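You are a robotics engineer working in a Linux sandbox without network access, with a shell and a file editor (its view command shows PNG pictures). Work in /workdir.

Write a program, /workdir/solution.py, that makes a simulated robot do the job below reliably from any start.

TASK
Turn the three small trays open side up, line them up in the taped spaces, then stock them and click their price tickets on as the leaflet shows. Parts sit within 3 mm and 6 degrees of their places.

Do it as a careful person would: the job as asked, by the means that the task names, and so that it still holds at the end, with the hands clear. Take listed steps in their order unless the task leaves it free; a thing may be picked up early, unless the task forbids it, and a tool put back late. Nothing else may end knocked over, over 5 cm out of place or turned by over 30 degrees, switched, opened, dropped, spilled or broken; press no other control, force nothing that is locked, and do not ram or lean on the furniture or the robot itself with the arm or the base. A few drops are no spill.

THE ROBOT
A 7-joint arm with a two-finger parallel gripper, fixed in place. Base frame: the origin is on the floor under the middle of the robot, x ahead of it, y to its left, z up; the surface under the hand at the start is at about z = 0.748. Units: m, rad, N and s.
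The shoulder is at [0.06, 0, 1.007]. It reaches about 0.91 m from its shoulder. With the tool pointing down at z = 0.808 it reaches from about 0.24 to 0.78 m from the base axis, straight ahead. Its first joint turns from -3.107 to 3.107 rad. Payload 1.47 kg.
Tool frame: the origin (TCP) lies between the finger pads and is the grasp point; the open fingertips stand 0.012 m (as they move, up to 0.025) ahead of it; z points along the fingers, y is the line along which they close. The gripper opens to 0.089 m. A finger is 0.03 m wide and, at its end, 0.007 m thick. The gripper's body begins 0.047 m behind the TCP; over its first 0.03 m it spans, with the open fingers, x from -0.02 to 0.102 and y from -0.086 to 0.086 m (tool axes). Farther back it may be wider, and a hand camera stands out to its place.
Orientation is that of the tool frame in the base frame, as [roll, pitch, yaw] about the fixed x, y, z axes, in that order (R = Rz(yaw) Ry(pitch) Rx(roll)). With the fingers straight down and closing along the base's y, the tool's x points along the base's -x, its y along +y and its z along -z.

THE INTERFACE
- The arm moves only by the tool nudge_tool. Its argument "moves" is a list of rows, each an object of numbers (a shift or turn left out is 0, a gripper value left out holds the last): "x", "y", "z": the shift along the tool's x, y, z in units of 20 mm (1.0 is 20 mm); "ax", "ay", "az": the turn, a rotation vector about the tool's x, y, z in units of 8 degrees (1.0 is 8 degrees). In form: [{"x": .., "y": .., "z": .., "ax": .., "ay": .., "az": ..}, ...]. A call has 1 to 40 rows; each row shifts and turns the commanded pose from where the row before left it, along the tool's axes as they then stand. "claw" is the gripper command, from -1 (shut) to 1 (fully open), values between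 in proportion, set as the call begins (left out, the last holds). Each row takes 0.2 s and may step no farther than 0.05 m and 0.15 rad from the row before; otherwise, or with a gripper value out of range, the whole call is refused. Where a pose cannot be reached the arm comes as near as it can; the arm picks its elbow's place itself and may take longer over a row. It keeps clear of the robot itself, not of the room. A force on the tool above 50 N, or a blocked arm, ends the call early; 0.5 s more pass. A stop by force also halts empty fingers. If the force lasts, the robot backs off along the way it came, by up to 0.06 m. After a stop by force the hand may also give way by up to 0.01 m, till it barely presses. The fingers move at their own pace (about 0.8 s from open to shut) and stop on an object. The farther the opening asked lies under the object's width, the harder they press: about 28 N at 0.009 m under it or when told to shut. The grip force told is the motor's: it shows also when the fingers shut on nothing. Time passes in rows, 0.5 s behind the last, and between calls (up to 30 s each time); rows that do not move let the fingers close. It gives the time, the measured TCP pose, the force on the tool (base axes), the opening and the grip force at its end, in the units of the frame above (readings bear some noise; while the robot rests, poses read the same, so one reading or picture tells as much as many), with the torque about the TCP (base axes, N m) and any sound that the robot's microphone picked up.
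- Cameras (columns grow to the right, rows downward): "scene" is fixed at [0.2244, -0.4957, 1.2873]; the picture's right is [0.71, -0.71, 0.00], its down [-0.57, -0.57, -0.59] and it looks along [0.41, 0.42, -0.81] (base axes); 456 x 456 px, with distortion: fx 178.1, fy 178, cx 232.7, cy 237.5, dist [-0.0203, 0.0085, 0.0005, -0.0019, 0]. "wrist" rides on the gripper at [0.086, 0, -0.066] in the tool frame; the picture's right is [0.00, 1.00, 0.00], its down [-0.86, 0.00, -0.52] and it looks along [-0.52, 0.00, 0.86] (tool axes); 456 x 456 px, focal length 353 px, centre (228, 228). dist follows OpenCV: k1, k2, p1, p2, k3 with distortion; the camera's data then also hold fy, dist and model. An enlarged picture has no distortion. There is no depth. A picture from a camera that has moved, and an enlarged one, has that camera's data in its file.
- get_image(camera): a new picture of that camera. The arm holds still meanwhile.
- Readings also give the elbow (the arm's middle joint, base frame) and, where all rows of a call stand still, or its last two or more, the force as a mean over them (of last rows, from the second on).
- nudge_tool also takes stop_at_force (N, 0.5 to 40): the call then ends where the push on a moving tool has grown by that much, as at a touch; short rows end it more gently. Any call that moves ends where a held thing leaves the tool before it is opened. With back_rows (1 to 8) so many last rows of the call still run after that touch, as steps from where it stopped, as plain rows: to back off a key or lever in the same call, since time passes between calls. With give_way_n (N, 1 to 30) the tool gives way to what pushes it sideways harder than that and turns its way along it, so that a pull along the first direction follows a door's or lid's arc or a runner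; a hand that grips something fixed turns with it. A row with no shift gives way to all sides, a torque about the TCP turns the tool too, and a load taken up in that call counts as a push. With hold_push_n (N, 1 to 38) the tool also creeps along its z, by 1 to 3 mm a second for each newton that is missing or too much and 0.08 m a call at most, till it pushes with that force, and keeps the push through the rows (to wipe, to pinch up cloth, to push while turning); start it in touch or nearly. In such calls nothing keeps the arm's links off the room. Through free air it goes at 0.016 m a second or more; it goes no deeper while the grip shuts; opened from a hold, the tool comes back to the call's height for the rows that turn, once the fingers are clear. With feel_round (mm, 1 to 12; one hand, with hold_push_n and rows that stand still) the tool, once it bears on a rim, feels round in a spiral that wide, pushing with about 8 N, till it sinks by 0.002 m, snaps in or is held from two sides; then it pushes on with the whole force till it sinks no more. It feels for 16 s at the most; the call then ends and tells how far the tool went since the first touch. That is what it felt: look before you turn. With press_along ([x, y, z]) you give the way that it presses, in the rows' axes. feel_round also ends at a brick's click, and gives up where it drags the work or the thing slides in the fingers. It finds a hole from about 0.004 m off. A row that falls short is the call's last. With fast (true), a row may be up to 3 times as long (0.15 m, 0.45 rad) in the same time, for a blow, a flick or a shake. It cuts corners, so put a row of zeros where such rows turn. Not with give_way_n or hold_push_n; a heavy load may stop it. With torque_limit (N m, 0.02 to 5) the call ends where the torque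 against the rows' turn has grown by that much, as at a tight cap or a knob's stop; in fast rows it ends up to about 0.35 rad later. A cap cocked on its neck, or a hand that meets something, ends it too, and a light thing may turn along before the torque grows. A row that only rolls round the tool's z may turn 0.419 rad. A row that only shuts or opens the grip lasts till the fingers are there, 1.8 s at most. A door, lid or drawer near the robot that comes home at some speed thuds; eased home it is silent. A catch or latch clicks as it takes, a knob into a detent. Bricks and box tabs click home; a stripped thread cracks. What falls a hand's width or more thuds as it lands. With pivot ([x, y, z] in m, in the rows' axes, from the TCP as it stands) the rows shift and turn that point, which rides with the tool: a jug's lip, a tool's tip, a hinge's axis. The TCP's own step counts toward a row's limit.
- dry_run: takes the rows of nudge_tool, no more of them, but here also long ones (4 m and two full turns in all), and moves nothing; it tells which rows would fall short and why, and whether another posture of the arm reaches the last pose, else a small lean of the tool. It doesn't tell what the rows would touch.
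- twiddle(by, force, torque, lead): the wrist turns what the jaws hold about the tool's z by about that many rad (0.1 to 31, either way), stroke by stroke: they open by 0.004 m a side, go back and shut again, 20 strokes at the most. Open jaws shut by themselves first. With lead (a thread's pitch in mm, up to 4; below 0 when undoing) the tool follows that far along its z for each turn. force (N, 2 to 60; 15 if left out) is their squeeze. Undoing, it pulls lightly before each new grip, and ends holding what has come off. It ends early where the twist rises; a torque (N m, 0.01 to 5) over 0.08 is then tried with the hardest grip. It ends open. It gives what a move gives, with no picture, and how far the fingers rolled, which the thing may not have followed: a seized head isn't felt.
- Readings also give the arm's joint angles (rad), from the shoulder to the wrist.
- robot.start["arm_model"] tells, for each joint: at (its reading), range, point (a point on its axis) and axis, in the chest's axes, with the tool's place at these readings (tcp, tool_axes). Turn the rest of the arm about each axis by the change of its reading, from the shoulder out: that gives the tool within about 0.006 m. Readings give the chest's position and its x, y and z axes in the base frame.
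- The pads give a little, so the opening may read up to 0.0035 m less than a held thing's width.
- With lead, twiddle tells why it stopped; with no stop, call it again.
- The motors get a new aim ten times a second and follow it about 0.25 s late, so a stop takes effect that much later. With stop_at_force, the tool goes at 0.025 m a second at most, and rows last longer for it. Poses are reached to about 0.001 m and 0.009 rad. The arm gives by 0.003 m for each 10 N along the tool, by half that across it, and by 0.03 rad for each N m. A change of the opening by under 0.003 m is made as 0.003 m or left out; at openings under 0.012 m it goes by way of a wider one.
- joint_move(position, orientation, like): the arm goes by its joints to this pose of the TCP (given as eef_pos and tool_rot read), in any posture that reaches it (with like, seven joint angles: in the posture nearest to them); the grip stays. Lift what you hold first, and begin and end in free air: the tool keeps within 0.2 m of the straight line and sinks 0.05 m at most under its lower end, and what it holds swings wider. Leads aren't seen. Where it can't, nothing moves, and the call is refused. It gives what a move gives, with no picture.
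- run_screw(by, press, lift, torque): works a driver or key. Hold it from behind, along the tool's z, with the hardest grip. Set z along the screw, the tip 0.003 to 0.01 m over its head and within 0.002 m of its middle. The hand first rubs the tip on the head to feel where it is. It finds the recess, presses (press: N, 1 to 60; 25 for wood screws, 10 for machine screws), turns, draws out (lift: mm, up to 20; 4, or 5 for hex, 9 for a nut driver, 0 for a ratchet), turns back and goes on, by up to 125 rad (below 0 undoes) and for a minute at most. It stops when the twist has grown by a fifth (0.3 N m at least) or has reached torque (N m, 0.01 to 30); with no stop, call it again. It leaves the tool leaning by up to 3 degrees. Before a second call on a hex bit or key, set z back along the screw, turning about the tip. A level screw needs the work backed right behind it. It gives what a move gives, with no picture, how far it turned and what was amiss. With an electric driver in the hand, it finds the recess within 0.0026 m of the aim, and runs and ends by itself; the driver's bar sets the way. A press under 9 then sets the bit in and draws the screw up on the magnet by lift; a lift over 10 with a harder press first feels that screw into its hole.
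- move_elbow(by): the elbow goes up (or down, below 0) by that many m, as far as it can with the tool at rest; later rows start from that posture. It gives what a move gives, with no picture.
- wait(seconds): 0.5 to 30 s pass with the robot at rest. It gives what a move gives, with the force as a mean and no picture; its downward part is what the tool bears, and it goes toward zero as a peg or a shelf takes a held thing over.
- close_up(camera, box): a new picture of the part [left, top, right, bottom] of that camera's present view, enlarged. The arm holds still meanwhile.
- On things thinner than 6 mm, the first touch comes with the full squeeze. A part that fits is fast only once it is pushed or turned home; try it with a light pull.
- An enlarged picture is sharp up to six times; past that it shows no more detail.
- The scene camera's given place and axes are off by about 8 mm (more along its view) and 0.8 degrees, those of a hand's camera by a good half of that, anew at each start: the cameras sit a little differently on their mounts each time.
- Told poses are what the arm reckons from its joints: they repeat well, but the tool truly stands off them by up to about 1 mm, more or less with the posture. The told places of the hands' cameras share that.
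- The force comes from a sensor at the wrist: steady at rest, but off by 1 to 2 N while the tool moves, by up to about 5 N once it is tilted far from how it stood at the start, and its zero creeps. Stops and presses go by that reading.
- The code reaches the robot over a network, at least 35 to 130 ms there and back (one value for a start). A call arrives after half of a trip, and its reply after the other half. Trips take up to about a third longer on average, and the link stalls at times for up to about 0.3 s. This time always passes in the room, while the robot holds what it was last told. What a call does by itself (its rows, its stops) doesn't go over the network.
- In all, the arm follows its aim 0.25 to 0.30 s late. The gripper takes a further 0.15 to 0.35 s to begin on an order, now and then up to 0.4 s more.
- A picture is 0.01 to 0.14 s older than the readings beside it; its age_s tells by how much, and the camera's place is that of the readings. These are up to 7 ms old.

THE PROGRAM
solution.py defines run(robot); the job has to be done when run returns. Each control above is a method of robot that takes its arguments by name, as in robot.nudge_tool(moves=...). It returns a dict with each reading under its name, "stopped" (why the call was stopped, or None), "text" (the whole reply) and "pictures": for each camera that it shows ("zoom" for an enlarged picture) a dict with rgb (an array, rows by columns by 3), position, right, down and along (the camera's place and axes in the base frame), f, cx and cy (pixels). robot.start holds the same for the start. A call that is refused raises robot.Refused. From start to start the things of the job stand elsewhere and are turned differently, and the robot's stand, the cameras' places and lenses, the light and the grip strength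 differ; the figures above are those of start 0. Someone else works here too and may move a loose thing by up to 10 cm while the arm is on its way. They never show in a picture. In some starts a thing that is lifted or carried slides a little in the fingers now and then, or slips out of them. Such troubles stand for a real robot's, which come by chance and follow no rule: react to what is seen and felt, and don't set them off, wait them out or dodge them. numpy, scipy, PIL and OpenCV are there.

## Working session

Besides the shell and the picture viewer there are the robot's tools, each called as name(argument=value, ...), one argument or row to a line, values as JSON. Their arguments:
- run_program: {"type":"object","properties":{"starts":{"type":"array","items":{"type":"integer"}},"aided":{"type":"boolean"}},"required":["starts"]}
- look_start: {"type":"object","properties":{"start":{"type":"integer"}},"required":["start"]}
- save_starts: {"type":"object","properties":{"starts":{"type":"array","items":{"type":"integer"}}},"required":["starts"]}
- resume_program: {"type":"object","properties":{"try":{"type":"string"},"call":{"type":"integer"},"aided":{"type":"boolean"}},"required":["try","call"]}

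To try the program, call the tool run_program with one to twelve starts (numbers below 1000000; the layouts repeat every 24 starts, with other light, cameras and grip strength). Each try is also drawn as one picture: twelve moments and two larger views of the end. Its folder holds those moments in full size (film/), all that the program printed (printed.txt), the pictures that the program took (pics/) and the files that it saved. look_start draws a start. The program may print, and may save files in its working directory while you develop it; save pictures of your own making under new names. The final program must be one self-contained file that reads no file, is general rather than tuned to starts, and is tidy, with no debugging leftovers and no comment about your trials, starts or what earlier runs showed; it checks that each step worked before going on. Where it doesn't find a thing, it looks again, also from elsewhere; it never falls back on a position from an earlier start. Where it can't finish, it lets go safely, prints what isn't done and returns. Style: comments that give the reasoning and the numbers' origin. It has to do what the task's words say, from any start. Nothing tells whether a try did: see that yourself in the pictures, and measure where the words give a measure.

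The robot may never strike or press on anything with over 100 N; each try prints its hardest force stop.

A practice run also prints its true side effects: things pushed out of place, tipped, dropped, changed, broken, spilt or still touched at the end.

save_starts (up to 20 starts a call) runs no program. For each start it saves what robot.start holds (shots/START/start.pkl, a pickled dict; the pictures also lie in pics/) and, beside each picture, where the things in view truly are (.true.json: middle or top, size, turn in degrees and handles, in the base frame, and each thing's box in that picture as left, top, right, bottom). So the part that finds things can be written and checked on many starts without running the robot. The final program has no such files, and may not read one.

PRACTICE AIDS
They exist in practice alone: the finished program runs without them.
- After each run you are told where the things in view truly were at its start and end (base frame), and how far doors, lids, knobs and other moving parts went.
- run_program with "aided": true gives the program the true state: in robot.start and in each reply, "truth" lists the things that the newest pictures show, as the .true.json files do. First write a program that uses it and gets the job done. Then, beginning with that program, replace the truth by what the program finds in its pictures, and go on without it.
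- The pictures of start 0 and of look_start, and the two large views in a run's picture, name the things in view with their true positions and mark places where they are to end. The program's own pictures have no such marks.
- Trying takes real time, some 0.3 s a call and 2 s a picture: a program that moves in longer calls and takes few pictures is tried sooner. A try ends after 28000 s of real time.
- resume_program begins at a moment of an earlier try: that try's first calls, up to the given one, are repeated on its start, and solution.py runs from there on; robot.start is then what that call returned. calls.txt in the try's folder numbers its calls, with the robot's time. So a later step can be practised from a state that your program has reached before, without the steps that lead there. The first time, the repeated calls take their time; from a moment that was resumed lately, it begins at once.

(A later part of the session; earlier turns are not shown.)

View /workdir/runs/070_start78/film.png

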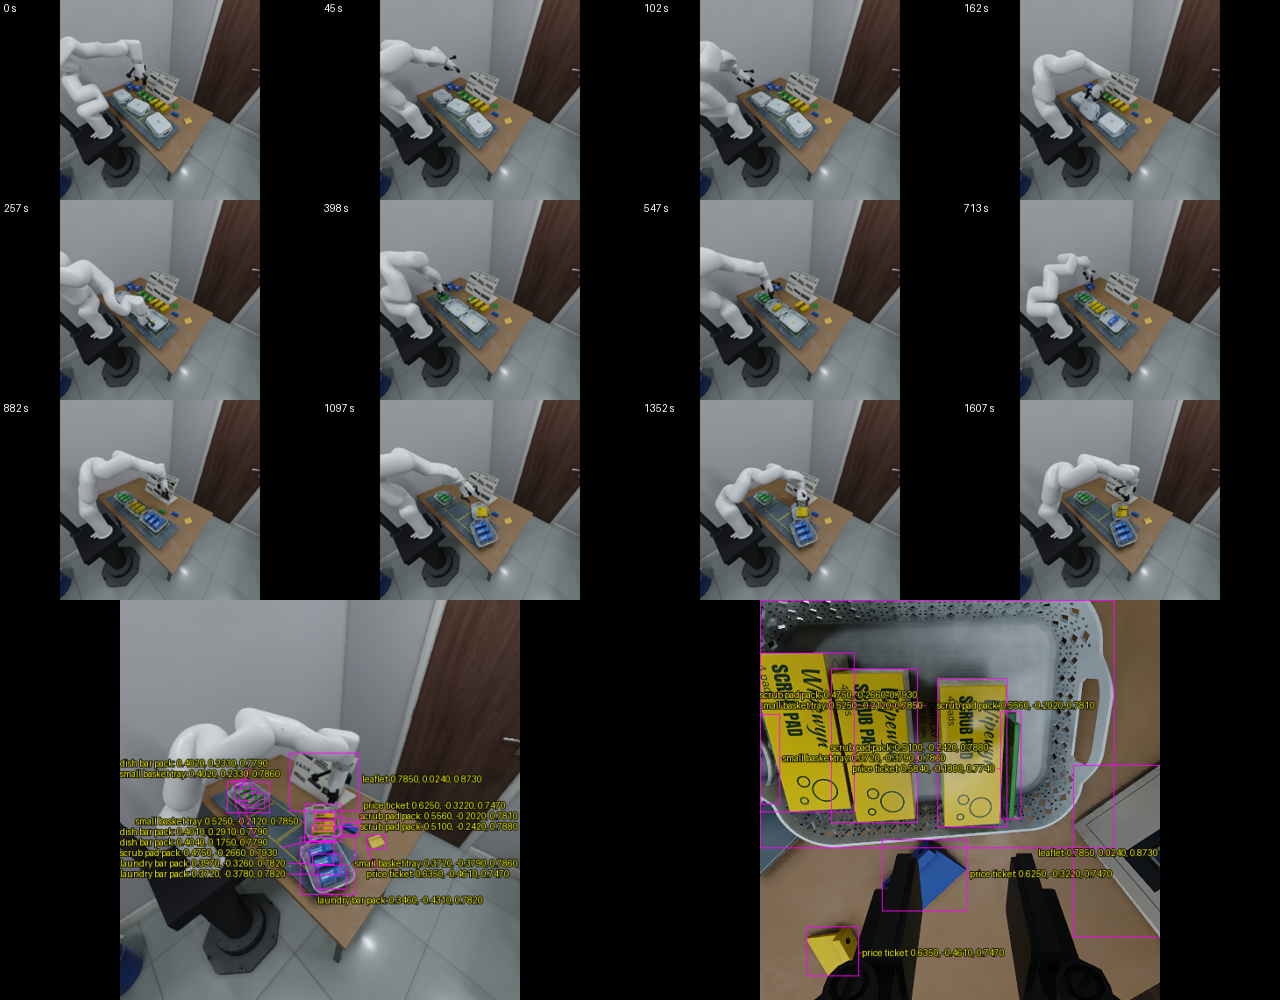

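```bash
cd /workdir; sed -n '167,176p' runs/070_start78/log.txt | cut -c1-240; awk -F'[][ ]' '1' runs/070_start78/trace.txt | sed -n '1,3p' | cut -c1-250; grep -n -E "^ *\[?(6[6-9][0-9]|7[01][0-9]|72[0-3])\b" runs/070_start78/trace.txt | cut -c1-200 | head -70
```

```text
[665 t945 cpu51] MOVE ticket green up -> up cost 2.41 grip 0.0 tilt 0.0 0.0 open 28.0 28.0 rooms 1.13 1.28 from [ 169.9 -199.5  -16. ] to [-125.  238.    0.]
[669 t950 cpu51] hover 0.99 1.0 0.95 [0.3 0.1] -0.05
[672 t957 cpu51] shut tool [ 569.8 -203.8  773.7] err [ 0.1  0.5 -0.2] F [0.3 0.4 0. ] gap 4.0
[674 t960 cpu51] lifted tool [ 569.6 -204.3  859. ] err [-0.1 -0.   0.1] F [ 0.5  0.6 -0.1] gap 4.0
[692 t978 cpu52] feel [-0.1 -6.5 27.4] [0.9 1.6 1.3]
[713 t1001 cpu52] PRINT Trying to click the green ticket on: the green ticket met something.
[718 t1008 cpu52] STEP click the green ticket on
[723 t1014 cpu52] seen green up [ 2.4 -0.2  0. ] 1.05 0.99 1 0.0
[752 t1061 cpu78] PRINT Trying to click the green ticket on: the tray of the yellow space isn't to be seen.
[754 t1076 cpu78] STEP click the green ticket on
1 t1.9 joint [ 474.4   68.7 1171.9] F[-0.2 -0.3  0. ] gap 88.9 0.0 q[-0.7 -0.5  0.6  1.9  0.3  1.3  1.4] 0 
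2 t3.9 joint [ 491.5  241.9 1185.2] F[-0.5 -0.1  0. ] gap 88.9 0.0 q[ 0.3 -0.3  0.3  1.9 -0.1  1.   0.4] 0 
3 t5.0 wait [ 491.6  241.7 1184.9] F[-0.5  0.  -0.3] gap 88.9 0.1 q[ 0.3 -0.3  0.3  1.9 -0.1  1.   0.4] 0 
575:660 t940.0 wait [ 493.  -257.1  898. ] F[-0.1  0.5 -0.4] gap 88.4 0.1 q[-0.4  0.  -0.3  2.4  1.2  0.5 -1. ] 0 
576:662 t942.1 joint [ 516.1 -147.4  865.9] F[ 0.3  0.7 -0.1] gap 88.4 0.1 q[-0.1  0.1 -0.2  2.3  0.1  0.6  0.1] 0 
577:663 t944.2 joint [ 578.  -111.6  897.7] F[ 0.2  0.2 -0.2] gap 88.4 0.0 q[ 0.1  0.2 -0.1  2.2 -1.   0.8  1.1] 0 
578:664 t945.2 wait [ 577.8 -111.8  897.5] F[0.3 0.3 0.2] gap 88.4 0.0 q[ 0.1  0.2 -0.1  2.2 -1.   0.8  1.1] 0 
579:666 t947.6 joint [ 569.8 -203.7  858.8] F[ 0.5  0.8 -0.1] gap 88.4 0.1 q[-0.4  0.4 -0.   1.9  0.   0.9  0.1] 0 
580:667 t949.2 nudge [ 569.5 -204.   858.4] F[0.5 0.6 0. ] gap 27.5 0.0 q[-0.4  0.4 -0.   1.9  0.   0.9  0.1] 1 
581:668 t950.2 wait [ 569.5 -204.   858.5] F[0.4 0.6 0.1] gap 27.5 0.0 q[-0.4  0.4 -0.   1.9  0.   0.9  0.1] 0 
582:670 t951.2 nudge [ 569.9 -203.9  841.4] F[0.4 0.5 0.1] gap 27.5 0.0 q[-0.4  0.4 -0.   1.9  0.   0.8  0.1] 1 
583:671 t955.2 nudge [ 569.8 -203.8  773.9] F[0.5 0.5 0.2] gap 27.5 0.1 q[-0.3  0.5 -0.   1.9  0.   0.7  0.1] 17 
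584:672 t956.6 nudge [ 569.8 -203.8  773.7] F[0.3 0.4 0. ] gap 4.0 25.3 q[-0.3  0.5 -0.   1.9  0.   0.7  0.1] 1 
585:673 t958.0 nudge [ 569.4 -204.   791.1] F[ 0.4  0.6 -0.2] gap 4.0 25.5 q[-0.3  0.5 -0.   1.9  0.   0.7  0.1] 4 
586:674 t959.6 nudge [ 569.6 -204.3  859. ] F[ 0.5  0.6 -0.1] gap 4.0 25.2 q[-0.3  0.4 -0.1  1.9  0.   0.9  0.1] 5 
587:675 t960.5 joint [ 552.3 -176.8  860.5] F[0.7 0.4 0. ] gap 4.0 25.7 q[-0.3  0.3 -0.1  2.   0.   0.9  0.2] 0 
588:676 t961.4 joint [ 532.7 -149.5  860.2] F[ 0.7  0.5 -0.1] gap 4.0 26.0 q[-0.3  0.2 -0.1  2.1  0.   0.8  0.3] 0 
589:677 t962.4 joint [ 514.8 -121.2  862.3] F[ 0.4  0.7 -0.2] gap 4.0 25.3 q[-0.2  0.1 -0.   2.2  0.   0.8  0.4] 0 
590:678 t963.3 joint [495.6 -94.  862.4] F[ 0.3  0.4 -0.4] gap 4.0 25.3 q[-0.2  0.1 -0.   2.3  0.   0.8  0.6] 0 
591:679 t964.2 joint [477.7 -66.1 864.6] F[0.6 0.6 0.1] gap 4.0 25.1 q[-0.2 -0.  -0.   2.4  0.   0.8  0.7] 0 
592:680 t965.2 joint [458.5 -39.8 864.7] F[ 0.5  0.3 -0.1] gap 4.0 25.8 q[-0.1 -0.1  0.   2.4  0.   0.8  0.8] 0 
593:681 t966.2 joint [441.1 -10.7 866.1] F[ 0.6  0.5 -0.3] gap 4.0 25.1 q[ 0.1 -0.1 -0.1  2.5 -0.   0.8  1. ] 0 
594:682 t967.1 joint [421.5  14.8 866.3] F[0.5 0.6 0. ] gap 4.0 25.8 q[ 0.2 -0.2 -0.1  2.6 -0.   0.8  1.1] 0 
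595:683 t968.3 joint [404.6  43.3 867.5] F[ 0.3  0.3 -0.1] gap 4.0 25.9 q[ 0.2 -0.3 -0.1  2.6 -0.   0.8  1.2] 0 
596:684 t969.4 joint [385.   69.8 868.3] F[ 0.4  0.5 -0.3] gap 4.0 25.3 q[ 0.3 -0.3 -0.1  2.7 -0.   0.8  1.4] 0 
597:685 t970.4 joint [367.7  98.3 869.4] F[ 0.5  0.5 -0.2] gap 4.0 25.7 q[ 0.4 -0.4 -0.1  2.7 -0.   0.8  1.6] 0 
598:686 t971.4 joint [348.5 124.1 870.8] F[ 0.4  0.5 -0.1] gap 4.0 25.7 q[ 0.5 -0.4 -0.1  2.7 -0.   0.8  1.7] 0 
599:687 t972.4 joint [331.3 152.4 871.7] F[ 0.4  0.3 -0.1] gap 4.0 25.4 q[ 0.6 -0.4 -0.1  2.7 -0.   0.8  1.9] 0 
600:688 t973.3 joint [310.8 179.  873. ] F[ 0.5  0.6 -0.1] gap 4.0 25.7 q[ 0.6 -0.4  0.   2.7  0.   0.8  2. ] 0 
601:689 t974.3 joint [295.1 206.9 873.8] F[ 0.4  0.4 -0.2] gap 4.0 25.9 q[ 0.7 -0.4  0.   2.7  0.   0.8  2.2] 0 
602:690 t975.3 joint [274.6 233.6 875. ] F[ 0.4  0.8 -0.1] gap 4.0 25.8 q[ 0.8 -0.4  0.   2.7  0.   0.8  2.4] 0 
603:691 t976.5 nudge [275.1 226.8 817.1] F[-1.6  1.7  6.5] gap 4.0 25.7 q[ 0.8 -0.2  0.1  2.8  0.   0.6  2.4] 3 
604:692 t977.5 nudge [274.6 226.7 817.3] F[0.9 1.6 1.3] gap 4.0 25.7 q[ 0.8 -0.2  0.1  2.8  0.   0.6  2.4] 12 stopped in row 3: the force on the tool changed by as much a
605:693 t978.8 nudge [274.5 231.7 855.7] F[ 0.7  0.4 -0.1] gap 4.0 25.3 q[ 0.8 -0.3  0.1  2.7  0.   0.7  2.4] 3 
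606:694 t981.0 nudge [274.5 231.9 823.4] F[0.5 0.4 1.3] gap 4.0 25.4 q[ 0.8 -0.3  0.1  2.8  0.   0.6  2.4] 7 stopped in row 7: the force on the tool changed by as much a
607:695 t982.8 nudge [274.7 231.7 874.7] F[0.6 0.6 0.3] gap 4.0 26.0 q[ 0.7 -0.4  0.1  2.7  0.   0.8  2.4] 6 
608:696 t983.8 joint [294.7 205.6 874.2] F[ 0.4  0.6 -0.3] gap 4.0 25.4 q[ 0.7 -0.4  0.   2.7  0.   0.8  2.2] 0 
609:697 t984.8 joint [311.7 177.2 873.4] F[0.3 0.4 0.1] gap 4.0 26.0 q[ 0.6 -0.4  0.   2.7  0.   0.8  2. ] 0 
610:698 t985.8 joint [331.9 151.8 871.7] F[ 0.3  0.5 -0.2] gap 4.0 26.0 q[ 0.6 -0.4 -0.1  2.7 -0.   0.8  1.9] 0 
611:699 t986.8 joint [348.8 123.  870.7] F[ 0.8  0.3 -0.2] gap 4.0 26.1 q[ 0.4 -0.4  0.   2.7  0.   0.8  1.7] 0 
612:700 t987.8 joint [367.9  96.8 871.1] F[-1.9  0.8  2.3] gap 4.0 25.6 q[ 0.4 -0.4 -0.1  2.7 -0.   0.8  1.5] 0 
613:701 t988.7 joint [385.6  68.  868.8] F[-0.1  0.5  0.7] gap 4.0 25.5 q[ 0.2 -0.3 -0.   2.7  0.   0.8  1.4] 0 
614:702 t989.7 joint [405.7  42.5 868.7] F[ 0.4  0.9 -0.3] gap 4.0 25.8 q[ 0.2 -0.3 -0.1  2.6 -0.   0.8  1.2] 0 
615:703 t990.7 joint [422.   15.2 867. ] F[0.2 3.1 1.1] gap 4.0 26.0 q[ 0.1 -0.2 -0.1  2.6  0.   0.8  1.1] 0 
616:704 t991.6 joint [441.4 -11.1 866.4] F[0.  4.1 1.4] gap 4.0 25.3 q[ 0.1 -0.1 -0.1  2.5  0.   0.8  0.9] 0 
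617:705 t992.6 joint [458.9 -39.1 865.2] F[0.1 4.  1.1] gap 4.0 25.7 q[ 0.1 -0.1 -0.2  2.4  0.   0.8  0.8] 0 
618:706 t993.5 joint [478.2 -65.9 865.3] F[0.7 3.6 0.7] gap 4.0 25.5 q[ 0.   0.  -0.2  2.4  0.   0.8  0.7] 0 
619:707 t994.4 joint [496.1 -94.4 863.4] F[0.9 3.4 1.1] gap 4.0 25.3 q[-0.   0.1 -0.2  2.3  0.1  0.8  0.5] 0 
620:708 t995.5 joint [ 515.3 -121.2  863. ] F[1.  1.8 0. ] gap 4.0 26.0 q[-0.2  0.1 -0.1  2.2  0.   0.8  0.4] 0 
621:709 t996.4 joint [ 533.2 -148.1  860.8] F[1.3 3.1 0.5] gap 4.0 25.5 q[-0.2  0.2 -0.1  2.1  0.   0.8  0.3] 0 
622:710 t997.3 joint [ 552.5 -175.4  860.4] F[1.  3.2 0.2] gap 4.0 25.6 q[-0.3  0.3 -0.1  2.   0.1  0.9  0.2] 0 
623:711 t998.2 joint [ 569.1 -204.1  858.3] F[0.9 1.4 0. ] gap 4.0 25.6 q[-0.3  0.4 -0.   1.9  0.   0.9  0.1] 0 
624:712 t999.0 nudge [ 570.2 -202.9  842.5] F[1.3 2.9 0.7] gap 4.0 26.2 q[-0.3  0.4 -0.   1.9  0.   0.9  0.1] 1 
625:713 t1001.0 nudge [ 570.8 -203.4  823.6] F[2.5 1.6 0.3] gap 4.0 26.2 q[-0.3  0.4 -0.   1.9  0.   0.8  0.1] 11 stopped in row 7: the force on the tool changed by as much a
626:714 t1002.0 wait [ 570.3 -203.1  823.4] F[2.9 2.9 0.5] gap 4.0 25.2 q[-0.3  0.4 -0.   1.9  0.   0.8  0.1] 0 
627:715 t1002.8 nudge [ 570.2 -203.2  823.4] F[2.6 2.5 0.6] gap 4.0 25.6 q[-0.3  0.4 -0.   1.9  0.   0.8  0.1] 1 
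628:716 t1003.9 nudge [ 570.1 -203.2  823.2] F[2.3 2.4 1.4] gap 4.0 25.8 q[-0.3  0.4 -0.   1.9  0.   0.8  0.1] 28 stopped in row 3: the force on the tool changed by as much a
629:717 t1005.5 nudge [ 570.3 -203.6  825.1] F[2.3 2.5 3.2] gap 11.7 0.0 q[-0.3  0.4 -0.   1.9  0.   0.8  0.1] 1 
630:718 t1008.1 nudge [ 568.9 -203.9  923.5] F[0.5 0.4 0.2] gap 12.1 0.1 q[-0.3  0.3 -0.1  1.8  0.   1.1  0.1] 10 
631:719 t1009.7 nudge [ 568.9 -204.   923.6] F[0.3 0.5 0. ] gap 88.9 0.0 q[-0.3  0.3 -0.1  1.8  0.   1.1  0.1] 1 
632:720 t1011.6 joint [524.3  77.2 958.4] F[0.3 0.4 0. ] gap 88.9 0.1 q[ 0.1  0.   0.2  2.1 -0.3  1.1  0.9] 0 
633:721 t1013.4 joint [376.  253.4 984.5] F[0.2 0.3 0.1] gap 88.9 0.1 q[ 0.8 -0.3  0.1  2.4 -0.6  1.1  1.7] 0 
634:722 t1014.5 wait [376.1 253.3 984.5] F[0.3 0.3 0.1] gap 88.9 0.0 q[ 0.8 -0.3  0.1  2.4 -0.6  1.1  1.7] 0 
```

```bash
cd /workdir; cat src/h_tickets.py; cat src/c_arm.py
```

```text
# --------------------------------------------------------------------------------- the tickets

# A lying ticket is taken by its ends and stood up on the bench, then taken by the faces of its
# card and pressed on the studs. Its label is on the +x side of its body.
SKIM = 0.0015       # how near a fingertip's corner comes to the bench
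FINGER_HALF = 0.015


def pressing_grips():
    """By the card's faces, with the fingertips on the foot: they can't slip under the push."""
    return pinch(0, CARD, Z * (FOOT_HEIGHT + 0.0008), X, -Z)


def raising_grips():
    """By the ends, from a slant, so that the hand leans the other way once the ticket stands. One
    corner of the fingertips skims the bench before, the other one after."""
    grips = []
    for tilt in (60, 52, 44, 36, 28):
        turned = turn(-Y * (np.pi / 2 + LYING - tilt * DEG))
        z, edge = turned @ -Z, turned @ X * FINGER_HALF
        height = SKIM + edge[2]
        lying_up = LAID[2, :3]
        x = (SKIM - LAID[2, 3] - lying_up @ (edge + height * Z)) / lying_up[0]
        grips += pinch(abs(tilt - 50) / 16, TICKET_LENGTH, np.array([x, 0, height]), Y, z)
    return grips


def standing_grips():
    """By the ends or across the card, low down; the higher ones are for tight places."""
    grips = []
    for tilt, higher in product(np.arange(-60, 61, 15) * DEG, (0, 0.028)):
        cost, low = abs(tilt) * 2 + 100 * higher, SKIM + FINGER_HALF * abs(np.sin(tilt))
        grips += pinch(cost + 1, TICKET_LENGTH, Z * (low + higher), Y, turn(Y * tilt) @ -Z)
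        for y in (0, 0.02, -0.02):
            tip = np.array([0, y, max(FOOT_HEIGHT + low, higher + 0.010)])
            grips += pinch(cost + 50 * abs(y), CARD, tip, X, turn(X * tilt) @ -Z)
    return grips


def lying_grips():
    """By the ends, or else across the foot."""
    grips = []
    for tilt in np.arange(-60, 61, 15) * DEG:
        cost, corner = abs(tilt) * 2, FINGER_HALF * abs(np.sin(tilt))
        z = turn(Y * tilt) @ -Z @ LAID[:3, :3]
        for shift in (0, 0.008, 0.016, 0.024):
            # Unshifted, the fingertips' lower corner goes under the foot.
            tip = (shift - 0.017 - 0.012 * np.sign(tilt) * np.cos(tilt), 0, SKIM + corner)
            grips += pinch(cost + 100 * shift, TICKET_LENGTH, apply(inverse(LAID), tip), Y, z)
        for y, clear in product((0, 0.02, -0.02), (SKIM, 2 * SKIM)):
            tip = np.array([-CARD / 2 - clear - corner, y, FOOT_HEIGHT / 2])
            grips += pinch(cost + 1000 * clear + 50 * abs(y), FOOT_HEIGHT, tip, Z,
                           turn(Z * tilt) @ X)
    return grips


def standing_goals(scene, ticket):
    """On a free spot. It may be let go leaning: it falls back on its foot from up to 30 degrees."""
    edge = X * FOOT_WIDTH / 2
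    return [Goal(goal.cost + lean / 10, goal.thing, goal.body @ about(edge, Y * lean * DEG))
            for goal in free_goals(scene, ticket, "up") for lean in (0, 7, 14)]


def studs(scene, colour):
    """The frame of a ticket that is clicked on, with its label to the shopper."""
    return scene.space(colour) @ flat(STUD_X, 0, 0, np.pi)


def see_ticket(scene, colour):
    """Finds a ticket and examines it, which tells how it lies or which way it faces."""
    def known():
        return max(scene.all("ticket", colour), key=lambda ticket: ticket.quality, default=None)

    if not scene.search(colour, known):
        raise Trouble(f"the {colour} ticket isn't to be found")
    place = known().place
    scene.look(place, 0.28)
    ticket = known() and scene.examine(colour, known().place, known())
    if not ticket or ticket.kind != "ticket":
        scene.look(place, 0.45)
        raise Trouble(f"the {colour} ticket isn't where it was")
    for double in set(scene.all("ticket", colour)) - {ticket}:      # there is only one
        scene.renew(double, None)
    return ticket


def stand_ticket(scene, ticket):
    """Stands a ticket where it can be taken by its faces. If one move can't do that, it is first
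    laid where and how the hand can stand it up."""
    can_press = can_take(scene, pressing_grips(), ticket)
    can_raise = can_take(scene, raising_grips(), ticket)
    plan = partial(plan_move, scene, ticket)
    if ticket.state == "up":
        move = plan(standing_grips(), free_goals(scene, ticket, "up"), can_press)
    else:
        move = (plan(raising_grips(), standing_goals(scene, ticket), can_press)
                or plan(lying_grips(), free_goals(scene, ticket, "lying"), can_raise))
    advance(scene, ticket, move)


def push_on(arm, seat, free):
    """Pushes the held ticket down, 4 N harder with each step, until it snaps (at about 22 N). The
    aim yields to side forces, so the studs' chamfers lead it. Gives whether it is on the studs:
    there it sinks to 1.2 mm over its seat, while on top of them it stays at 7 mm."""
    for _ in range(20):
        push, entered = arm.force - free, (arm.tool - seat)[2, 3] < 0.0035
        LOG('press', (arm.tool - seat)[:3, 3] * 1e3, arm.force, arm.heard)
        if push[2] > (33 if entered else 10):
            break
        last = arm.heard == "snap"
        arm.slide(shifted(arm.aim, push * (1.2e-4, 1.2e-4, 0) - 0.0015 * Z), pressing=True)
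        if last:
            break
    return entered


def feel_seat(arm, seat):
    """The tool's pose with the held ticket on its studs, allowing for how far that has slid down
    in the fingers. Set down 8 mm aside, the ticket touches the studs' tops 7 mm over its seat."""
    aside = seat @ pose(0.008 * X)
    arm.slide(shifted(aside, 0.025 * Z))
    if not arm.slide(shifted(aside, 0.002 * Z), step=0.002, stop_at_force=3) or not arm.holding:
        raise Trouble("the ticket hasn't touched its studs")
    LOG('feel', (arm.tool - seat)[:3, 3] * 1e3, arm.force)
    seat = shifted(seat, Z * ((arm.tool - seat)[2, 3] - 0.007))
    arm.slide(shifted(aside, 0.025 * Z), shifted(seat, 0.045 * Z))
    return seat


def click(scene, move):
    """Presses the held ticket on its studs, and tries it with a pull of 4 to 8 N (it comes off at
    17 N). Its place in the hand is less sure along the card than across."""
    arm = scene.arm
    seat = feel_seat(arm, move.put.path[-1])
    for along, across in ((0, 0), (2, 0), (-2, 0), (0, 2), (0, -2), (4, 0), (-4, 0)):
        above = shifted(seat @ pose((along / 1000, across / 1000, 0)), (STUD_HEIGHT + 0.003) * Z)
        if arm.slide(above, step=0.005, stop_at_force=6):
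            raise Trouble(f"the {move.thing} has slid in the fingers")
        free = arm.force
        arm.slide(shifted(above, -0.005 * Z), step=0.002, stop_at_force=8)
        if push_on(arm, seat, free):
            break
        arm.slide(shifted(arm.tool, 0.004 * Z), pressing=True)
    else:
        raise Trouble(f"the {move.thing} doesn't find its studs")
    seated = arm.tool
    arm.slide(seated, shifted(seated, 0.003 * Z), step=0.005, pressing=True)
    LOG('pull', (seated - seat)[:3, 3] * 1e3, (arm.tool - seated)[:3, 3] * 1e3, arm.force, arm.heard)
    if (arm.tool - seated)[2, 3] > 0.001:
        raise Trouble(f"the {move.thing} hasn't clicked on")
    arm.slide(seated)
    let_go(scene, move)
    scene.clicked.add(move.thing.colour)


def fit_ticket(scene, colour):
    seat = studs(scene, colour)
    for _ in range(10):
        clear_up(scene)
        ticket = see_ticket(scene, colour)
        if ticket.state == "askew":
            continue
        if (colour in scene.clicked and ticket.state == "up" and near(ticket.frame, seat, 0.003, 3)
                and same_way(ticket.frame, seat)):
            return
        scene.clicked.discard(colour)
        seated = replace(ticket, state="up", frame=seat)
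        if any(thing.solid.spacing(seated.solid) < 0.02 for thing in scene.loose(ticket)):
            make_room(scene, seated.solid, 0.02, ticket)
            continue
        goal = Goal(0, seated, seat)
        move = ticket.state == "up" and plan_move(scene, ticket, pressing_grips(), [goal])
        if move:
            carry(scene, move, click)
        else:
            stand_ticket(scene, ticket)
    raise Trouble(f"the {colour} ticket doesn't come on its studs")


# ----------------------------------------------------------------------------------- the arm

class Kinematics:
    """The arm's joints, from the model that the robot tells. A posture is seven joint angles."""
    # Elbow up and wrist unrolled, as the arm stands over the bench; the others vary the wrist.
    SEEDS = np.array([(0, 0.1, 0, 1.6, q5, q6, q7) for q7 in (-2.4, -0.8, 0.8, 2.4)
                      for q5, q6 in ((0, 1.4), (-1.1, 1.0), (1.1, 1.0), (0, -0.4))])

    def __init__(self, start):
        model, self.shoulder = start["arm_model"], np.array(start["chest position"])
        self.zero = np.array(model["at"])
        self.low, self.high = np.array(model["range"], float).T
        self.low[4], self.high[4] = -2.0, 2.0       # a wrist that flips swings the hand wide
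        self.points, self.axes = model["point"] + self.shoulder, unit(np.array(model["axis"]))
        self.tool = pose(model["tcp"] + self.shoulder, np.array(model["tool_axes"]).T)
        self.shoulder = self.points[0]
        self.cross = np.cross(np.eye(3), self.axes[:, None])

    def forward(self, postures):
        """For each posture: the tool's pose, and a point on each joint's axis and its direction."""
        angles = (np.atleast_2d(postures) - self.zero).T[..., None, None]
        steps = np.tile(np.eye(4), angles.shape[:2] + (1, 1))
        steps[..., :3, :3] += (np.sin(angles) * self.cross[:, None]
                               + (1 - np.cos(angles)) * (self.cross @ self.cross)[:, None])
        pivots = self.points[:, None, :, None]
        steps[..., :3, 3:] = pivots - steps[..., :3, :3] @ pivots
        for i in range(1, 7):
            steps[i] = steps[i - 1] @ steps[i]
        points = steps[..., :3, :3] @ pivots + steps[..., :3, 3:]
        axes = steps[..., :3, :3] @ self.axes[:, None, :, None]
        return steps[6] @ self.tool, points[..., 0].swapaxes(0, 1), axes[..., 0].swapaxes(0, 1)

    def in_reach(self, T):
        """The wrist lies 0.247 behind the TCP and 0.076 to any side. Upper arm and forearm add up
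        to 0.649, of which 12 mm are kept back: near full stretch the arm moves badly."""
        x, y, z = apply(inverse(T), self.shoulder)
        return np.hypot(np.hypot(x, y) - 0.076, z + 0.247) < 0.637

    def solve(self, poses, postures):
        """Damped Newton steps from the given postures. Gives postures and which of them arrived."""
        q = np.array(np.atleast_2d(postures), float)
        for _ in range(30):
            tool, points, axes = self.forward(q)
            spin = np.cross(tool[:, :3, :3], poses[..., :3, :3], axis=-2).sum(-1) / 2
            miss = np.c_[poses[..., :3, 3] - tool[:, :3, 3], 0.3 * spin]
            arrived = np.linalg.norm(miss, axis=1) < 3e-4
            arrived &= np.abs(tool - poses).max((1, 2)) < 0.01      # a half turn has no spin either
            if arrived.all():
                break
            J = np.concatenate([np.cross(axes, tool[:, None, :3, 3] - points), 0.3 * axes], 2)
            damped = J.swapaxes(1, 2) @ J + 3e-4 * np.eye(6)
            step = (J @ np.linalg.solve(damped, miss[..., None]))[..., 0]
            step /= np.maximum(1, 2 * np.abs(step).max(1, keepdims=True))
            q = np.clip(q + step, self.low + 0.04, self.high - 0.04)
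        return q, arrived

    def strain(self, q, near):
        """Low for a posture far from the limits, with the elbow up, the wrist little rolled, and
        not far from `near`."""
        room = np.minimum(q - self.low, self.high - q)
        return (4 * (np.maximum(0, 0.5 - room) ** 2).sum() + 0.3 * q[2] ** 2 + 0.1 * q[4] ** 2
                + 0.04 * np.abs(q - near).sum())

    def postures(self, T, near):
        """The postures that reach a pose, best first."""
        if not self.in_reach(T):
            return []
        seeds = self.SEEDS.copy()
        wrist = apply(T, (0, 0, -0.247)) - self.shoulder
        seeds[:, 0] = np.arctan2(wrist[1], wrist[0])
        q, arrived = self.solve(T, seeds)
        kept = []
        for posture in sorted(q[arrived], key=lambda posture: self.strain(posture, near)):
            if all(np.abs(posture - other).max() > 1.0 for other in kept):
                kept.append(posture)
        return kept

    def follow(self, posture, poses):
        """The postures along a path that starts near `posture`; None where it can't be followed."""
        path = [posture]
        for T in poses:
            q, arrived = self.solve(T, path[-1])
            if not (self.in_reach(T) and arrived[0]) or np.abs(q[0] - path[-1]).max() > 0.6:
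                return None
            path.append(q[0])
        return np.array(path[1:])

    def links(self, postures):
        """Cubes along the arm from the elbow to the last joint. Its links are under 0.1 thick,
        and 0.14 along the sixth joint's axis."""
        _, points, axes = self.forward(postures)
        forearm = np.linspace(points[:, 3], 0.15 * points[:, 3] + 0.85 * points[:, 5], 5)
        wrist = [points[:, 5] + side * axes[:, 5] for side in (0.02, -0.02)]
        places = np.array([*forearm, *wrist, points[:, 6]])
        frames = np.tile(np.eye(4), (places.size // 3, 1, 1))
        frames[:, :3, 3] = places.reshape(-1, 3)
        return Solid(frames, np.full((len(frames), 3), 0.05))


class Arm:
    """The robot's controls. `aim` is the commanded pose, from which rows count; `tool` is the
    measured one."""

    def __init__(self, robot):
        self.robot, self.model = robot, Kinematics(robot.start)
        self.read(robot.start)
        self.aim, self.opening = self.tool, OPEN

    def read(self, reply):
        axes = Rotation.from_euler("xyz", reply["tool_rot"]).as_matrix()
        self.tool = pose(reply["eef_pos"], axes)
        self.posture, self.gap = np.array(reply["joint angles"]), reply["finger_gap"]
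        self.force, self.heard = np.array(reply["wrist_force"]), reply.get("heard")
        self.holding = reply["finger_force"] > 5 and self.gap > 0.001
        self.short = "out of reach" in reply["text"]
        return reply["stopped"]

    def call(self, control, **arguments):
        try:
            return self.read(control(**arguments))
        except self.robot.Refused as refusal:
            raise Trouble(f"the robot refused a move: {refusal}") from None

    def rows(self, stops, step, angle):
        """Rows (in units of 20 mm and 8 degrees) along straight lines through the stops, each at
        most `step` long and turning by at most `angle`."""
        rows = []
        for start, stop in zip([self.aim, *stops], stops):
            spin = twist(start, stop)
            count = 1 + int(max(apart(start, stop) / step, np.linalg.norm(spin) / angle))
            for T in between(start, stop, count + 1)[:-1]:
                shift = (stop - start)[:3, 3] @ T[:3, :3] / 0.02
                values = np.r_[shift, spin / (8 * DEG)] / count
                rows.append(dict(zip(("x", "y", "z", "ax", "ay", "az"), values.tolist())))
        return rows

    def slide(self, *stops, step=0.03, pressing=False, **options):
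        """Moves in straight lines, by `step` every 0.2 s. Gives whether a touch that was asked for
        ended the move. While `pressing`, the tool is expected to stay behind its aim."""
        rows = self.rows(stops, step, min(8 * step, 0.13))
        for first in range(0, len(rows), 40):
            stopped = self.call(self.robot.nudge_tool, moves=rows[first:first + 40], **options)
            if stopped or self.short:
                break
        self.aim = self.tool if stopped or self.short else stops[-1]
        if stopped and "stop_at_force" in options:
            return True
        allowed = 0.004 if self.short else np.inf if pressing else 0.008
        if stopped or apart(self.tool, stops[-1]) > allowed:
            raise Trouble(stopped or "the tool hasn't got where it was sent")
        return False

    def swing(self, T, posture):
        """Moves by the joints, through free air. If the robot finds no way, the tool is led along
        the path that it would take with the joints moving evenly."""
        angles = Rotation.from_matrix(T[:3, :3]).as_euler("xyz")
        try:
            stopped = self.call(self.robot.joint_move, position=T[:3, 3].tolist(),
                                orientation=angles.tolist(), like=posture.tolist())
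        except Trouble:
            LOG('REFUSED', self.posture, posture)
            self.slide(*self.model.forward(np.linspace(self.posture, posture, 9)[1:-1])[0], T)
            return
        self.aim = self.tool if stopped else T
        if stopped:
            raise Trouble(stopped)

    def claw(self, opening):
        self.opening = round(opening, 4)
        return float(np.clip(2 * opening / 0.089 - 1, -1, 1))

    def grip(self, opening):
        if round(opening, 4) != self.opening:
            self.call(self.robot.nudge_tool, moves=[{}], claw=self.claw(opening))

    def picture(self):
        """The hand sways by half a pixel for half a second after a move."""
        self.call(self.robot.wait, seconds=0.5)
        return self.robot.get_image(camera="wrist")["pictures"]["wrist"]
```

```bash
cd /workdir; cat src/e_plan.py; cat src/g_cartons.py
```

```text
# ------------------------------------------------------------------------ taking and putting

LIFT = 0.085        # takes a thing from the bench 10 mm over the trays' handles
# The opening asked lies so far under a thing's width. That presses a soft carton with 15 N; the
# full 28 N would dent it.
SQUEEZE = 0.0065
DOWNWARD = -0.3     # a tool that points less down than this has the wrist on the bench


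@dataclass(eq=False)
class Grip:
    """A way to take a thing, with the tool's pose in its body's frame."""
    cost: float
    width: float
    tool: np.ndarray


@dataclass(eq=False)
class Goal:
    """Where a thing is to rest, and its body's frame as the fingers let go."""
    cost: float
    thing: Thing
    body: np.ndarray


@dataclass(eq=False)
class Reach:
    """One end of a move: the hand's way down, its opening, and what the tightness there costs."""
    path: np.ndarray
    opening: float
    cost: float
    postures: np.ndarray = None


@dataclass(eq=False)
class Move:
    cost: float
    thing: Thing
    grip: Grip
    goal: Goal
    take: Reach
    put: Reach


def pinch(cost, width, tip, y, z):
    """The grips, with the camera on either side, that have the fingertips' middle at `tip`."""
    place = tip - z * fingertip(width)
    return [Grip(cost, width, tool_pose(place, side * y, z)) for side in (1, -1)]


def way_down(T, load, others):
    """From above to a tool pose, in the plane of the pads; at a slant if the load lies under an
    overhang there. None if it can't get out."""
    for slant in (0, 20 * DEG, -20 * DEG):
        up = turn(T[:3, 1] * slant) @ unit(Z - T[2, 1] * T[:3, 1])
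        path = between(shifted(T, LIFT * up), T, 6)
        if load.moved(path).spacing(others, 0) > load.moved(T).spacing(others, 0) - 0.003:
            return path
    return None


def reach_for(scene, thing, body, T, width, *but):
    """The way down to a tool pose at a thing whose body's frame is `body`, with the opening that
    leaves the most room; None if there is no room. Gaps under 6 mm cost, but not those to the
    ground, whose height is known to a millimetre. They cost more after moves have failed, and a
    pose that has failed twice is given up."""
    failed = sum(apart(T, other) < 0.01 and np.linalg.norm(twist(T, other)) < 10 * DEG
                 for other in scene.botched)
    if failed > 1 or T[2, 2] > DOWNWARD or not scene.arm.model.in_reach(T):
        return None
    others, own = scene.walls + scene.column + scene.solids(thing, *but), thing.shape.moved(body)
    shut = hand(width).moved(T)
    if shut.spacing(scene.ground) < 0.0005 or PALM.moved(T).spacing(scene.stock()) < 0.003:
        return None
    path, most, rooms = way_down(T, own.moved(inverse(T)), others), shut.spacing(others, 0.006), []
    if path is None or most <= 0:
        return None
    for side in (0.012, 0.0065, 0.004, 0.0018):
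        opening = round(min(width + 2 * side, OPEN), 4)
        swept = hand(opening).moved(path)
        if swept.spacing(scene.ground) > 0.0005:
            rooms.append((min(most, swept.spacing(others + own, 0.006)), opening))
            if rooms[-1][0] == most:
                break
    room, opening = max(rooms, default=(0, 0))
    cost = (0.006 - room) / 0.002 * (1 + 2 * len(scene.botched)) + 3 * failed
    return Reach(path, opening, cost) if room > 0.0005 else None


def with_postures(scene, reach, near):
    postures = scene.postures_along(reach.path, near)
    if postures is None:
        return None
    strain = scene.arm.model.strain(postures[-1], near)
    return replace(reach, postures=postures, cost=reach.cost + strain)


def taking(scene, thing, grip, *but):
    """The hand's way to a grip, with the arm's postures, or None."""
    take = reach_for(scene, thing, thing.body, thing.body @ grip.tool, grip.width, *but)
    return with_postures(scene, take, scene.arm.posture) if take else None


def can_take(scene, grips, *but):
    """Tells of a goal whether the thing could be taken from there by one of the grips."""
    return lambda goal: any(taking(scene, goal.thing, grip, *but) for grip in grips)


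def load_of(thing, grip):
    return thing.shape.moved(inverse(grip.tool))


def plan_move(scene, thing, grips, goals, wanted=lambda goal: True):
    """The cheapest move of a thing by one of the grips to one of the goals, or None. A goal has to
    be `wanted` too, which is asked last because it may take long."""
    grips, goals = (sorted([replace(choice, cost=choice.cost + scene.whim()) for choice in choices],
                           key=lambda choice: choice.cost) for choices in (grips, goals))
    best, others = None, scene.walls + scene.solids(thing)
    ups = np.reshape([goal.body[2, :3] for goal in goals], (-1, 3))

    @lru_cache(maxsize=None)
    def allowed(goal):
        return thing.shape.moved(goal.body).spacing(others, 0) > -0.004 and wanted(goal)

    for grip in [grip for grip in grips if (ups @ grip.tool[:3, 2] < DOWNWARD).any()]:
        if best and grip.cost + goals[0].cost >= best.cost:
            break
        take = taking(scene, thing, grip)
        for goal in goals if take else []:
            cost = grip.cost + take.cost + goal.cost
            if best and cost >= best.cost:
                break
            put = reach_for(scene, thing, goal.body, goal.body @ grip.tool, grip.width)
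            if not put or best and cost + put.cost >= best.cost or not allowed(goal):
                continue
            put = with_postures(scene, put, take.postures[0])
            if not put or best and cost + put.cost >= best.cost:
                continue
            body = hand(grip.width) + load_of(thing, grip)
            if any(scene.routes(take.postures[0], put.postures[0], body, thing, straight=True)):
                best = Move(cost + put.cost, thing, grip, goal, take, put)
    return best


def free_goals(scene, thing, state, lie=np.eye(4)):
    """Goals on the bench behind the plate and beside its ends; `lie` is the frame of a thing that
    is to be askew, on such a spot. The cheapest have much room round them, and are near the
    thing, far from the bench's edges, and 0.55 m from the shoulder, where the hand can lean any
    way."""
    spots = [(x, y) for x in (0.17, 0.205) for y in np.arange(-0.52, 0.53, 0.04)]
    spots += [(x, y) for x in np.arange(-0.11, 0.14, 0.04) for y in (-0.51, 0.51)]
    patch = Solid.of(((-0.04, -0.04, 0), (0.04, 0.04, 0.05)))
    others, goals = scene.walls + scene.solids(thing), []
    for x, y in spots:
        spot = scene.plate @ pose((x, y, -PLATE_THICK))
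        room, place = patch.moved(spot).spacing(others, 0.04), spot[:3, 3]
        if room > 0.015:
            radius = np.linalg.norm((place - scene.arm.model.shoulder)[:2])
            cost = (30 * (0.04 - room) + 3 * apart(spot, thing.frame) + 8 * abs(radius - 0.55)
                    + 15 * max(0, 0.15 - x + BENCH_X[0]) + 15 * max(0, 0.15 + abs(y) - BENCH_Y))
            for degrees in range(0, 360, 30):
                resting = replace(thing, state=state, frame=spot @ spun(Z * degrees * DEG) @ lie,
                                  new="askew" in (state, thing.state))
                goals.append(Goal(cost, resting, resting.body))
    return goals


def holds(arm, width):
    """Whether the fingers are shut on something that wide. The pads give by up to 3.5 mm."""
    return arm.holding and width - 0.0045 < arm.gap < width + 0.003


def take(scene, move):
    """Shuts the fingers on the thing. A last picture on the way shows whether it is still there;
    being at a slant, that picture is true to 3 mm only."""
    arm, thing, path = scene.arm, move.thing, move.take.path
    scene.botched.append(path[-1])      # struck off again unless the hand is at fault
    scene.travel(path[0], move.take.postures[0])
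    arm.grip(move.take.opening)
    thing.new = True
    view, others = scene.snap(), scene.obstacles(thing)
    fit = refine(thing, [view], others, reaches=FINE)
    share, coloured = cover(fit, view, others)
    LOG('hover', fit.quality, share, coloured, (inverse(thing.frame) @ fit.frame)[:2, 3] * 1e3, wrap(yaw_of(fit.frame) - yaw_of(thing.frame)) / DEG); SHOW(scene, view, [fit], 'hover')
    there = fit.quality >= 0.45 and coloured >= 0.25 and near(fit.frame, thing.frame, 0.004, 5)
    if share > 0.3 and not there:
        scene.botched.pop()
        scene.notice(view)
        raise Trouble(f"the {thing} isn't where it was")
    arm.slide(path[1])
    if arm.slide(path[-1], step=0.004, stop_at_force=5) and apart(arm.tool, path[-1]) > 0.003:
        DBG(scene, 'met')
        raise Trouble(f"the fingers met something at the {thing}")
    arm.grip(move.grip.width - SQUEEZE if move.grip.width > 0.02 else 0)
    DBG(scene, 'shut')
    if not holds(arm, move.grip.width):
        raise Trouble(f"the fingers missed the {thing}")
    scene.botched.pop()
    scene.renew(thing, None)
    scene.taken = thing


def bring(scene, move):
    """Lifts the held thing and carries it over its place."""
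    arm = scene.arm
    arm.slide(move.take.path[-2], step=0.005)
    arm.slide(move.take.path[0], step=0.015)
    DBG(scene, 'lifted')
    if holds(arm, move.grip.width):
        scene.travel(move.put.path[0], move.put.postures[0], load_of(move.thing, move.grip))
    if not holds(arm, move.grip.width):
        raise Trouble(f"the {move.thing} has slipped")


def let_go(scene, move):
    arm = scene.arm
    DBG(scene, 'put')
    arm.grip(move.put.opening)
    scene.renew(None, move.goal.thing)
    scene.taken = None
    arm.slide(move.put.path[-2], step=0.006)
    arm.slide(move.put.path[0], step=0.02)


def put(scene, move):
    """Sets the held thing down. It is let go 0.5 mm over its place: pressing it on would push it
    aside, as the arm gives askew."""
    arm, path = scene.arm, shifted(move.put.path, 0.0005 * Z)
    arm.slide(path[1])
    if arm.slide(path[-2], step=0.005, stop_at_force=5) or (
            arm.slide(path[-1], step=0.002, stop_at_force=3) and apart(arm.tool, path[-1]) > 0.012):
        raise Trouble(f"the {move.thing} " + ("met something" if arm.holding else "has slipped"))
    let_go(scene, move)


def carry(scene, move, finish=put):
    """Makes a move. If it fails with the thing still in the hand, that goes back where it was.
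    For a small correction the thing is raised by just 2 mm."""
    arm, start, end = scene.arm, move.take.path[-1], move.put.path[-1]
    LOG('MOVE', move.thing.kind, move.thing.colour, move.thing.state, '->', move.goal.thing.state, 'cost', move.cost, 'grip', move.grip.cost, 'tilt', np.arccos(-move.take.path[-1][2, 2]) / DEG, np.arccos(-move.put.path[-1][2, 2]) / DEG, 'open', move.take.opening * 1e3, move.put.opening * 1e3, 'rooms', move.take.cost, move.put.cost, 'from', apply(inverse(scene.plate), move.thing.place) * 1e3, 'to', apply(inverse(scene.plate), move.goal.thing.place) * 1e3)
    take(scene, move)
    if finish is put and apart(start, end) < 0.012 and np.linalg.norm(twist(start, end)) < 15 * DEG:
        arm.slide(*shifted(np.array([start, end]), 0.002 * Z), shifted(end, 0.0005 * Z), step=0.002)
        return let_go(scene, move)
    try:
        bring(scene, move)
        finish(scene, move)
        scene.failures, scene.botched = 0, []
    except Trouble:
        if holds(arm, move.grip.width):
            scene.botched.append(end)
            rise = max(0.005, (move.put.path[0] - arm.tool)[2, 3])
            arm.slide(shifted(arm.tool, rise * Z), step=0.01)
            scene.travel(move.take.path[0], move.take.postures[0], load_of(move.thing, move.grip))
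            put(scene, replace(move, goal=Goal(0, move.thing, move.thing.body), put=move.take))
        raise



# --------------------------------------------------------------------------------- the cartons

SLOTS = (0, 1, -1)


def carton_grips(carton, tilts=range(-60, 61, 12), alongs=(0, 0.02, -0.02), quarters=0):
    """Across the carton from above (once it is rolled by so many quarter turns), 20 mm deep, or
    6.5 mm deep, with the thin fingertips alone, where it is tight. The hand may tilt along it."""
    _, width, height = np.array(CARTON[carton.colour])[[0, 2, 1] if quarters % 2 else [0, 1, 2]]
    rolled, grips = turn(X * quarters * np.pi / 2), []
    for tilt, along, deep in product(tilts, alongs, (True, False)):
        z = turn(Y * tilt * DEG) @ -Z
        # A finger's rib begins 8 mm behind its tip and is 14 mm wide; it has to stay over the top.
        depth = 0.020 if deep else 0.008 * -z[2] - 0.007 * abs(z[0]) - 0.0015
        tip = np.array([along, 0, (height - depth) / 2]) + z * depth / 2 / max(-z[2], 0.5)
        if depth > 0:
            grips += pinch(abs(tilt) / 24 + 100 * abs(along) + 4 * (not deep), width,
                           carton.middle + rolled @ tip, rolled @ Y, rolled @ z)
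    return grips


def slot(scene, colour, number):
    """A carton's place in its tray: halfway between where the tray is and where it should be."""
    tray, space = scene.all("tray", colour)[0], scene.space(colour)
    halfway = between(facing(tray.frame, space), space, 3)[1]
    return halfway @ pose((0, number * CARTON_PITCH, TRAY_FLOOR))


def move_toward(scene, carton, place, asides=(0,)):
    """A move that takes a carton to its place, or else to a free spot, from where it can be taken
    from straight above and turned any way. Set down a little aside, it needs a second move."""
    grips, frames = carton_grips(carton), [place @ pose(aside * Y) for aside in asides]
    goals = [Goal(2.5 * bool(aside), replace(carton, frame=frame), frame)
             for aside, frame in zip(asides, frames)]
    return (plan_move(scene, carton, grips, goals)
            or plan_move(scene, carton, grips, free_goals(scene, carton, "up")))


def carton_at(scene, colour, frame):
    """The carton of that colour that is nearer to this place than to the next, or None."""
    return next((carton for carton in scene.all("carton", colour)
                 if near(carton.frame, frame, CARTON_PITCH / 2 - 0.002, 45)), None)


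def fetch_carton(scene, colour, frame):
    """Brings the loose carton that is easiest to take, or gets it nearer to that."""
    def loose():
        placed = [carton_at(scene, colour, slot(scene, colour, number)) for number in SLOTS]
        return [carton for carton in scene.all("carton", colour) if carton not in placed]

    def move_of(carton):
        return move_toward(scene, carton, frame, (0, 0.004, -0.004))

    def effort(carton):
        move = move_of(carton)
        if not move:
            return 100 + scene.whim()
        return move.cost + 10 * (scene.tray_at(move.goal.thing.place) is None)

    if not scene.search(colour, loose):
        raise Trouble(f"a {colour} carton isn't to be found")
    place = min(loose(), key=effort).place
    scene.look(place, 0.30)
    # The fingers also come near its neighbours.
    scene.make_sure([thing for thing in scene.loose() if apart(thing.frame, pose(place)) < 0.1])
    carton = min(loose(), key=lambda carton: apart(carton.frame, pose(place)), default=None)
    if not carton or apart(carton.frame, pose(place)) > 0.04:
        scene.look(place, 0.45)
    elif carton.state == "up":
        advance(scene, carton, move_of(carton))


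def stock_tray(scene, colour, allowed=0.0015):
    """Fills the middle place first, and puts a carton right before the next one stands beside it.
    A carton has to be within 3 mm and 6 degrees. The aim is half of that, with all print reading
    the same way; the leaflet doesn't ask for that, so it is given up if it takes too long."""
    for fussy in [True] * 12 + [False] * 8:
        clear_up(scene)
        line_up_tray(scene, colour, allowed)
        scene.make_sure(scene.inside(scene.all("tray", colour)[0]))
        if any(thing.state == "askew" for thing in scene.loose()):
            continue
        frames = [slot(scene, colour, number) for number in SLOTS]
        places = [(frame, carton_at(scene, colour, frame)) for frame in frames]
        LOG('stock', colour, [((inverse(frame) @ carton.frame)[:2, 3] * 1e3, round(float(wrap(yaw_of(carton.frame) - yaw_of(frame)) / DEG), 1), round(carton.quality, 2)) for frame, carton in places if carton])
        wrong = [(frame, carton) for frame, carton in places
                 if not carton or not near(carton.frame, frame, allowed if fussy else 0.0022, 3)
                 or fussy and not same_way(carton.frame, frame)]
        if not wrong:
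            return
        frame, carton = min(wrong, key=lambda place: place[1] is None)
        filled = Thing("carton", colour, "up", frame).solid
        if any(thing.solid.spacing(filled) < 0.002 for thing in scene.loose(carton)):
            make_room(scene, filled, 0.002, carton)
        elif carton:
            place = frame if fussy else facing(frame, carton.frame)
            advance(scene, carton, move_toward(scene, carton, place))
        else:
            fetch_carton(scene, colour, frame)
    raise Trouble(f"the {colour} cartons don't come to their places")
```

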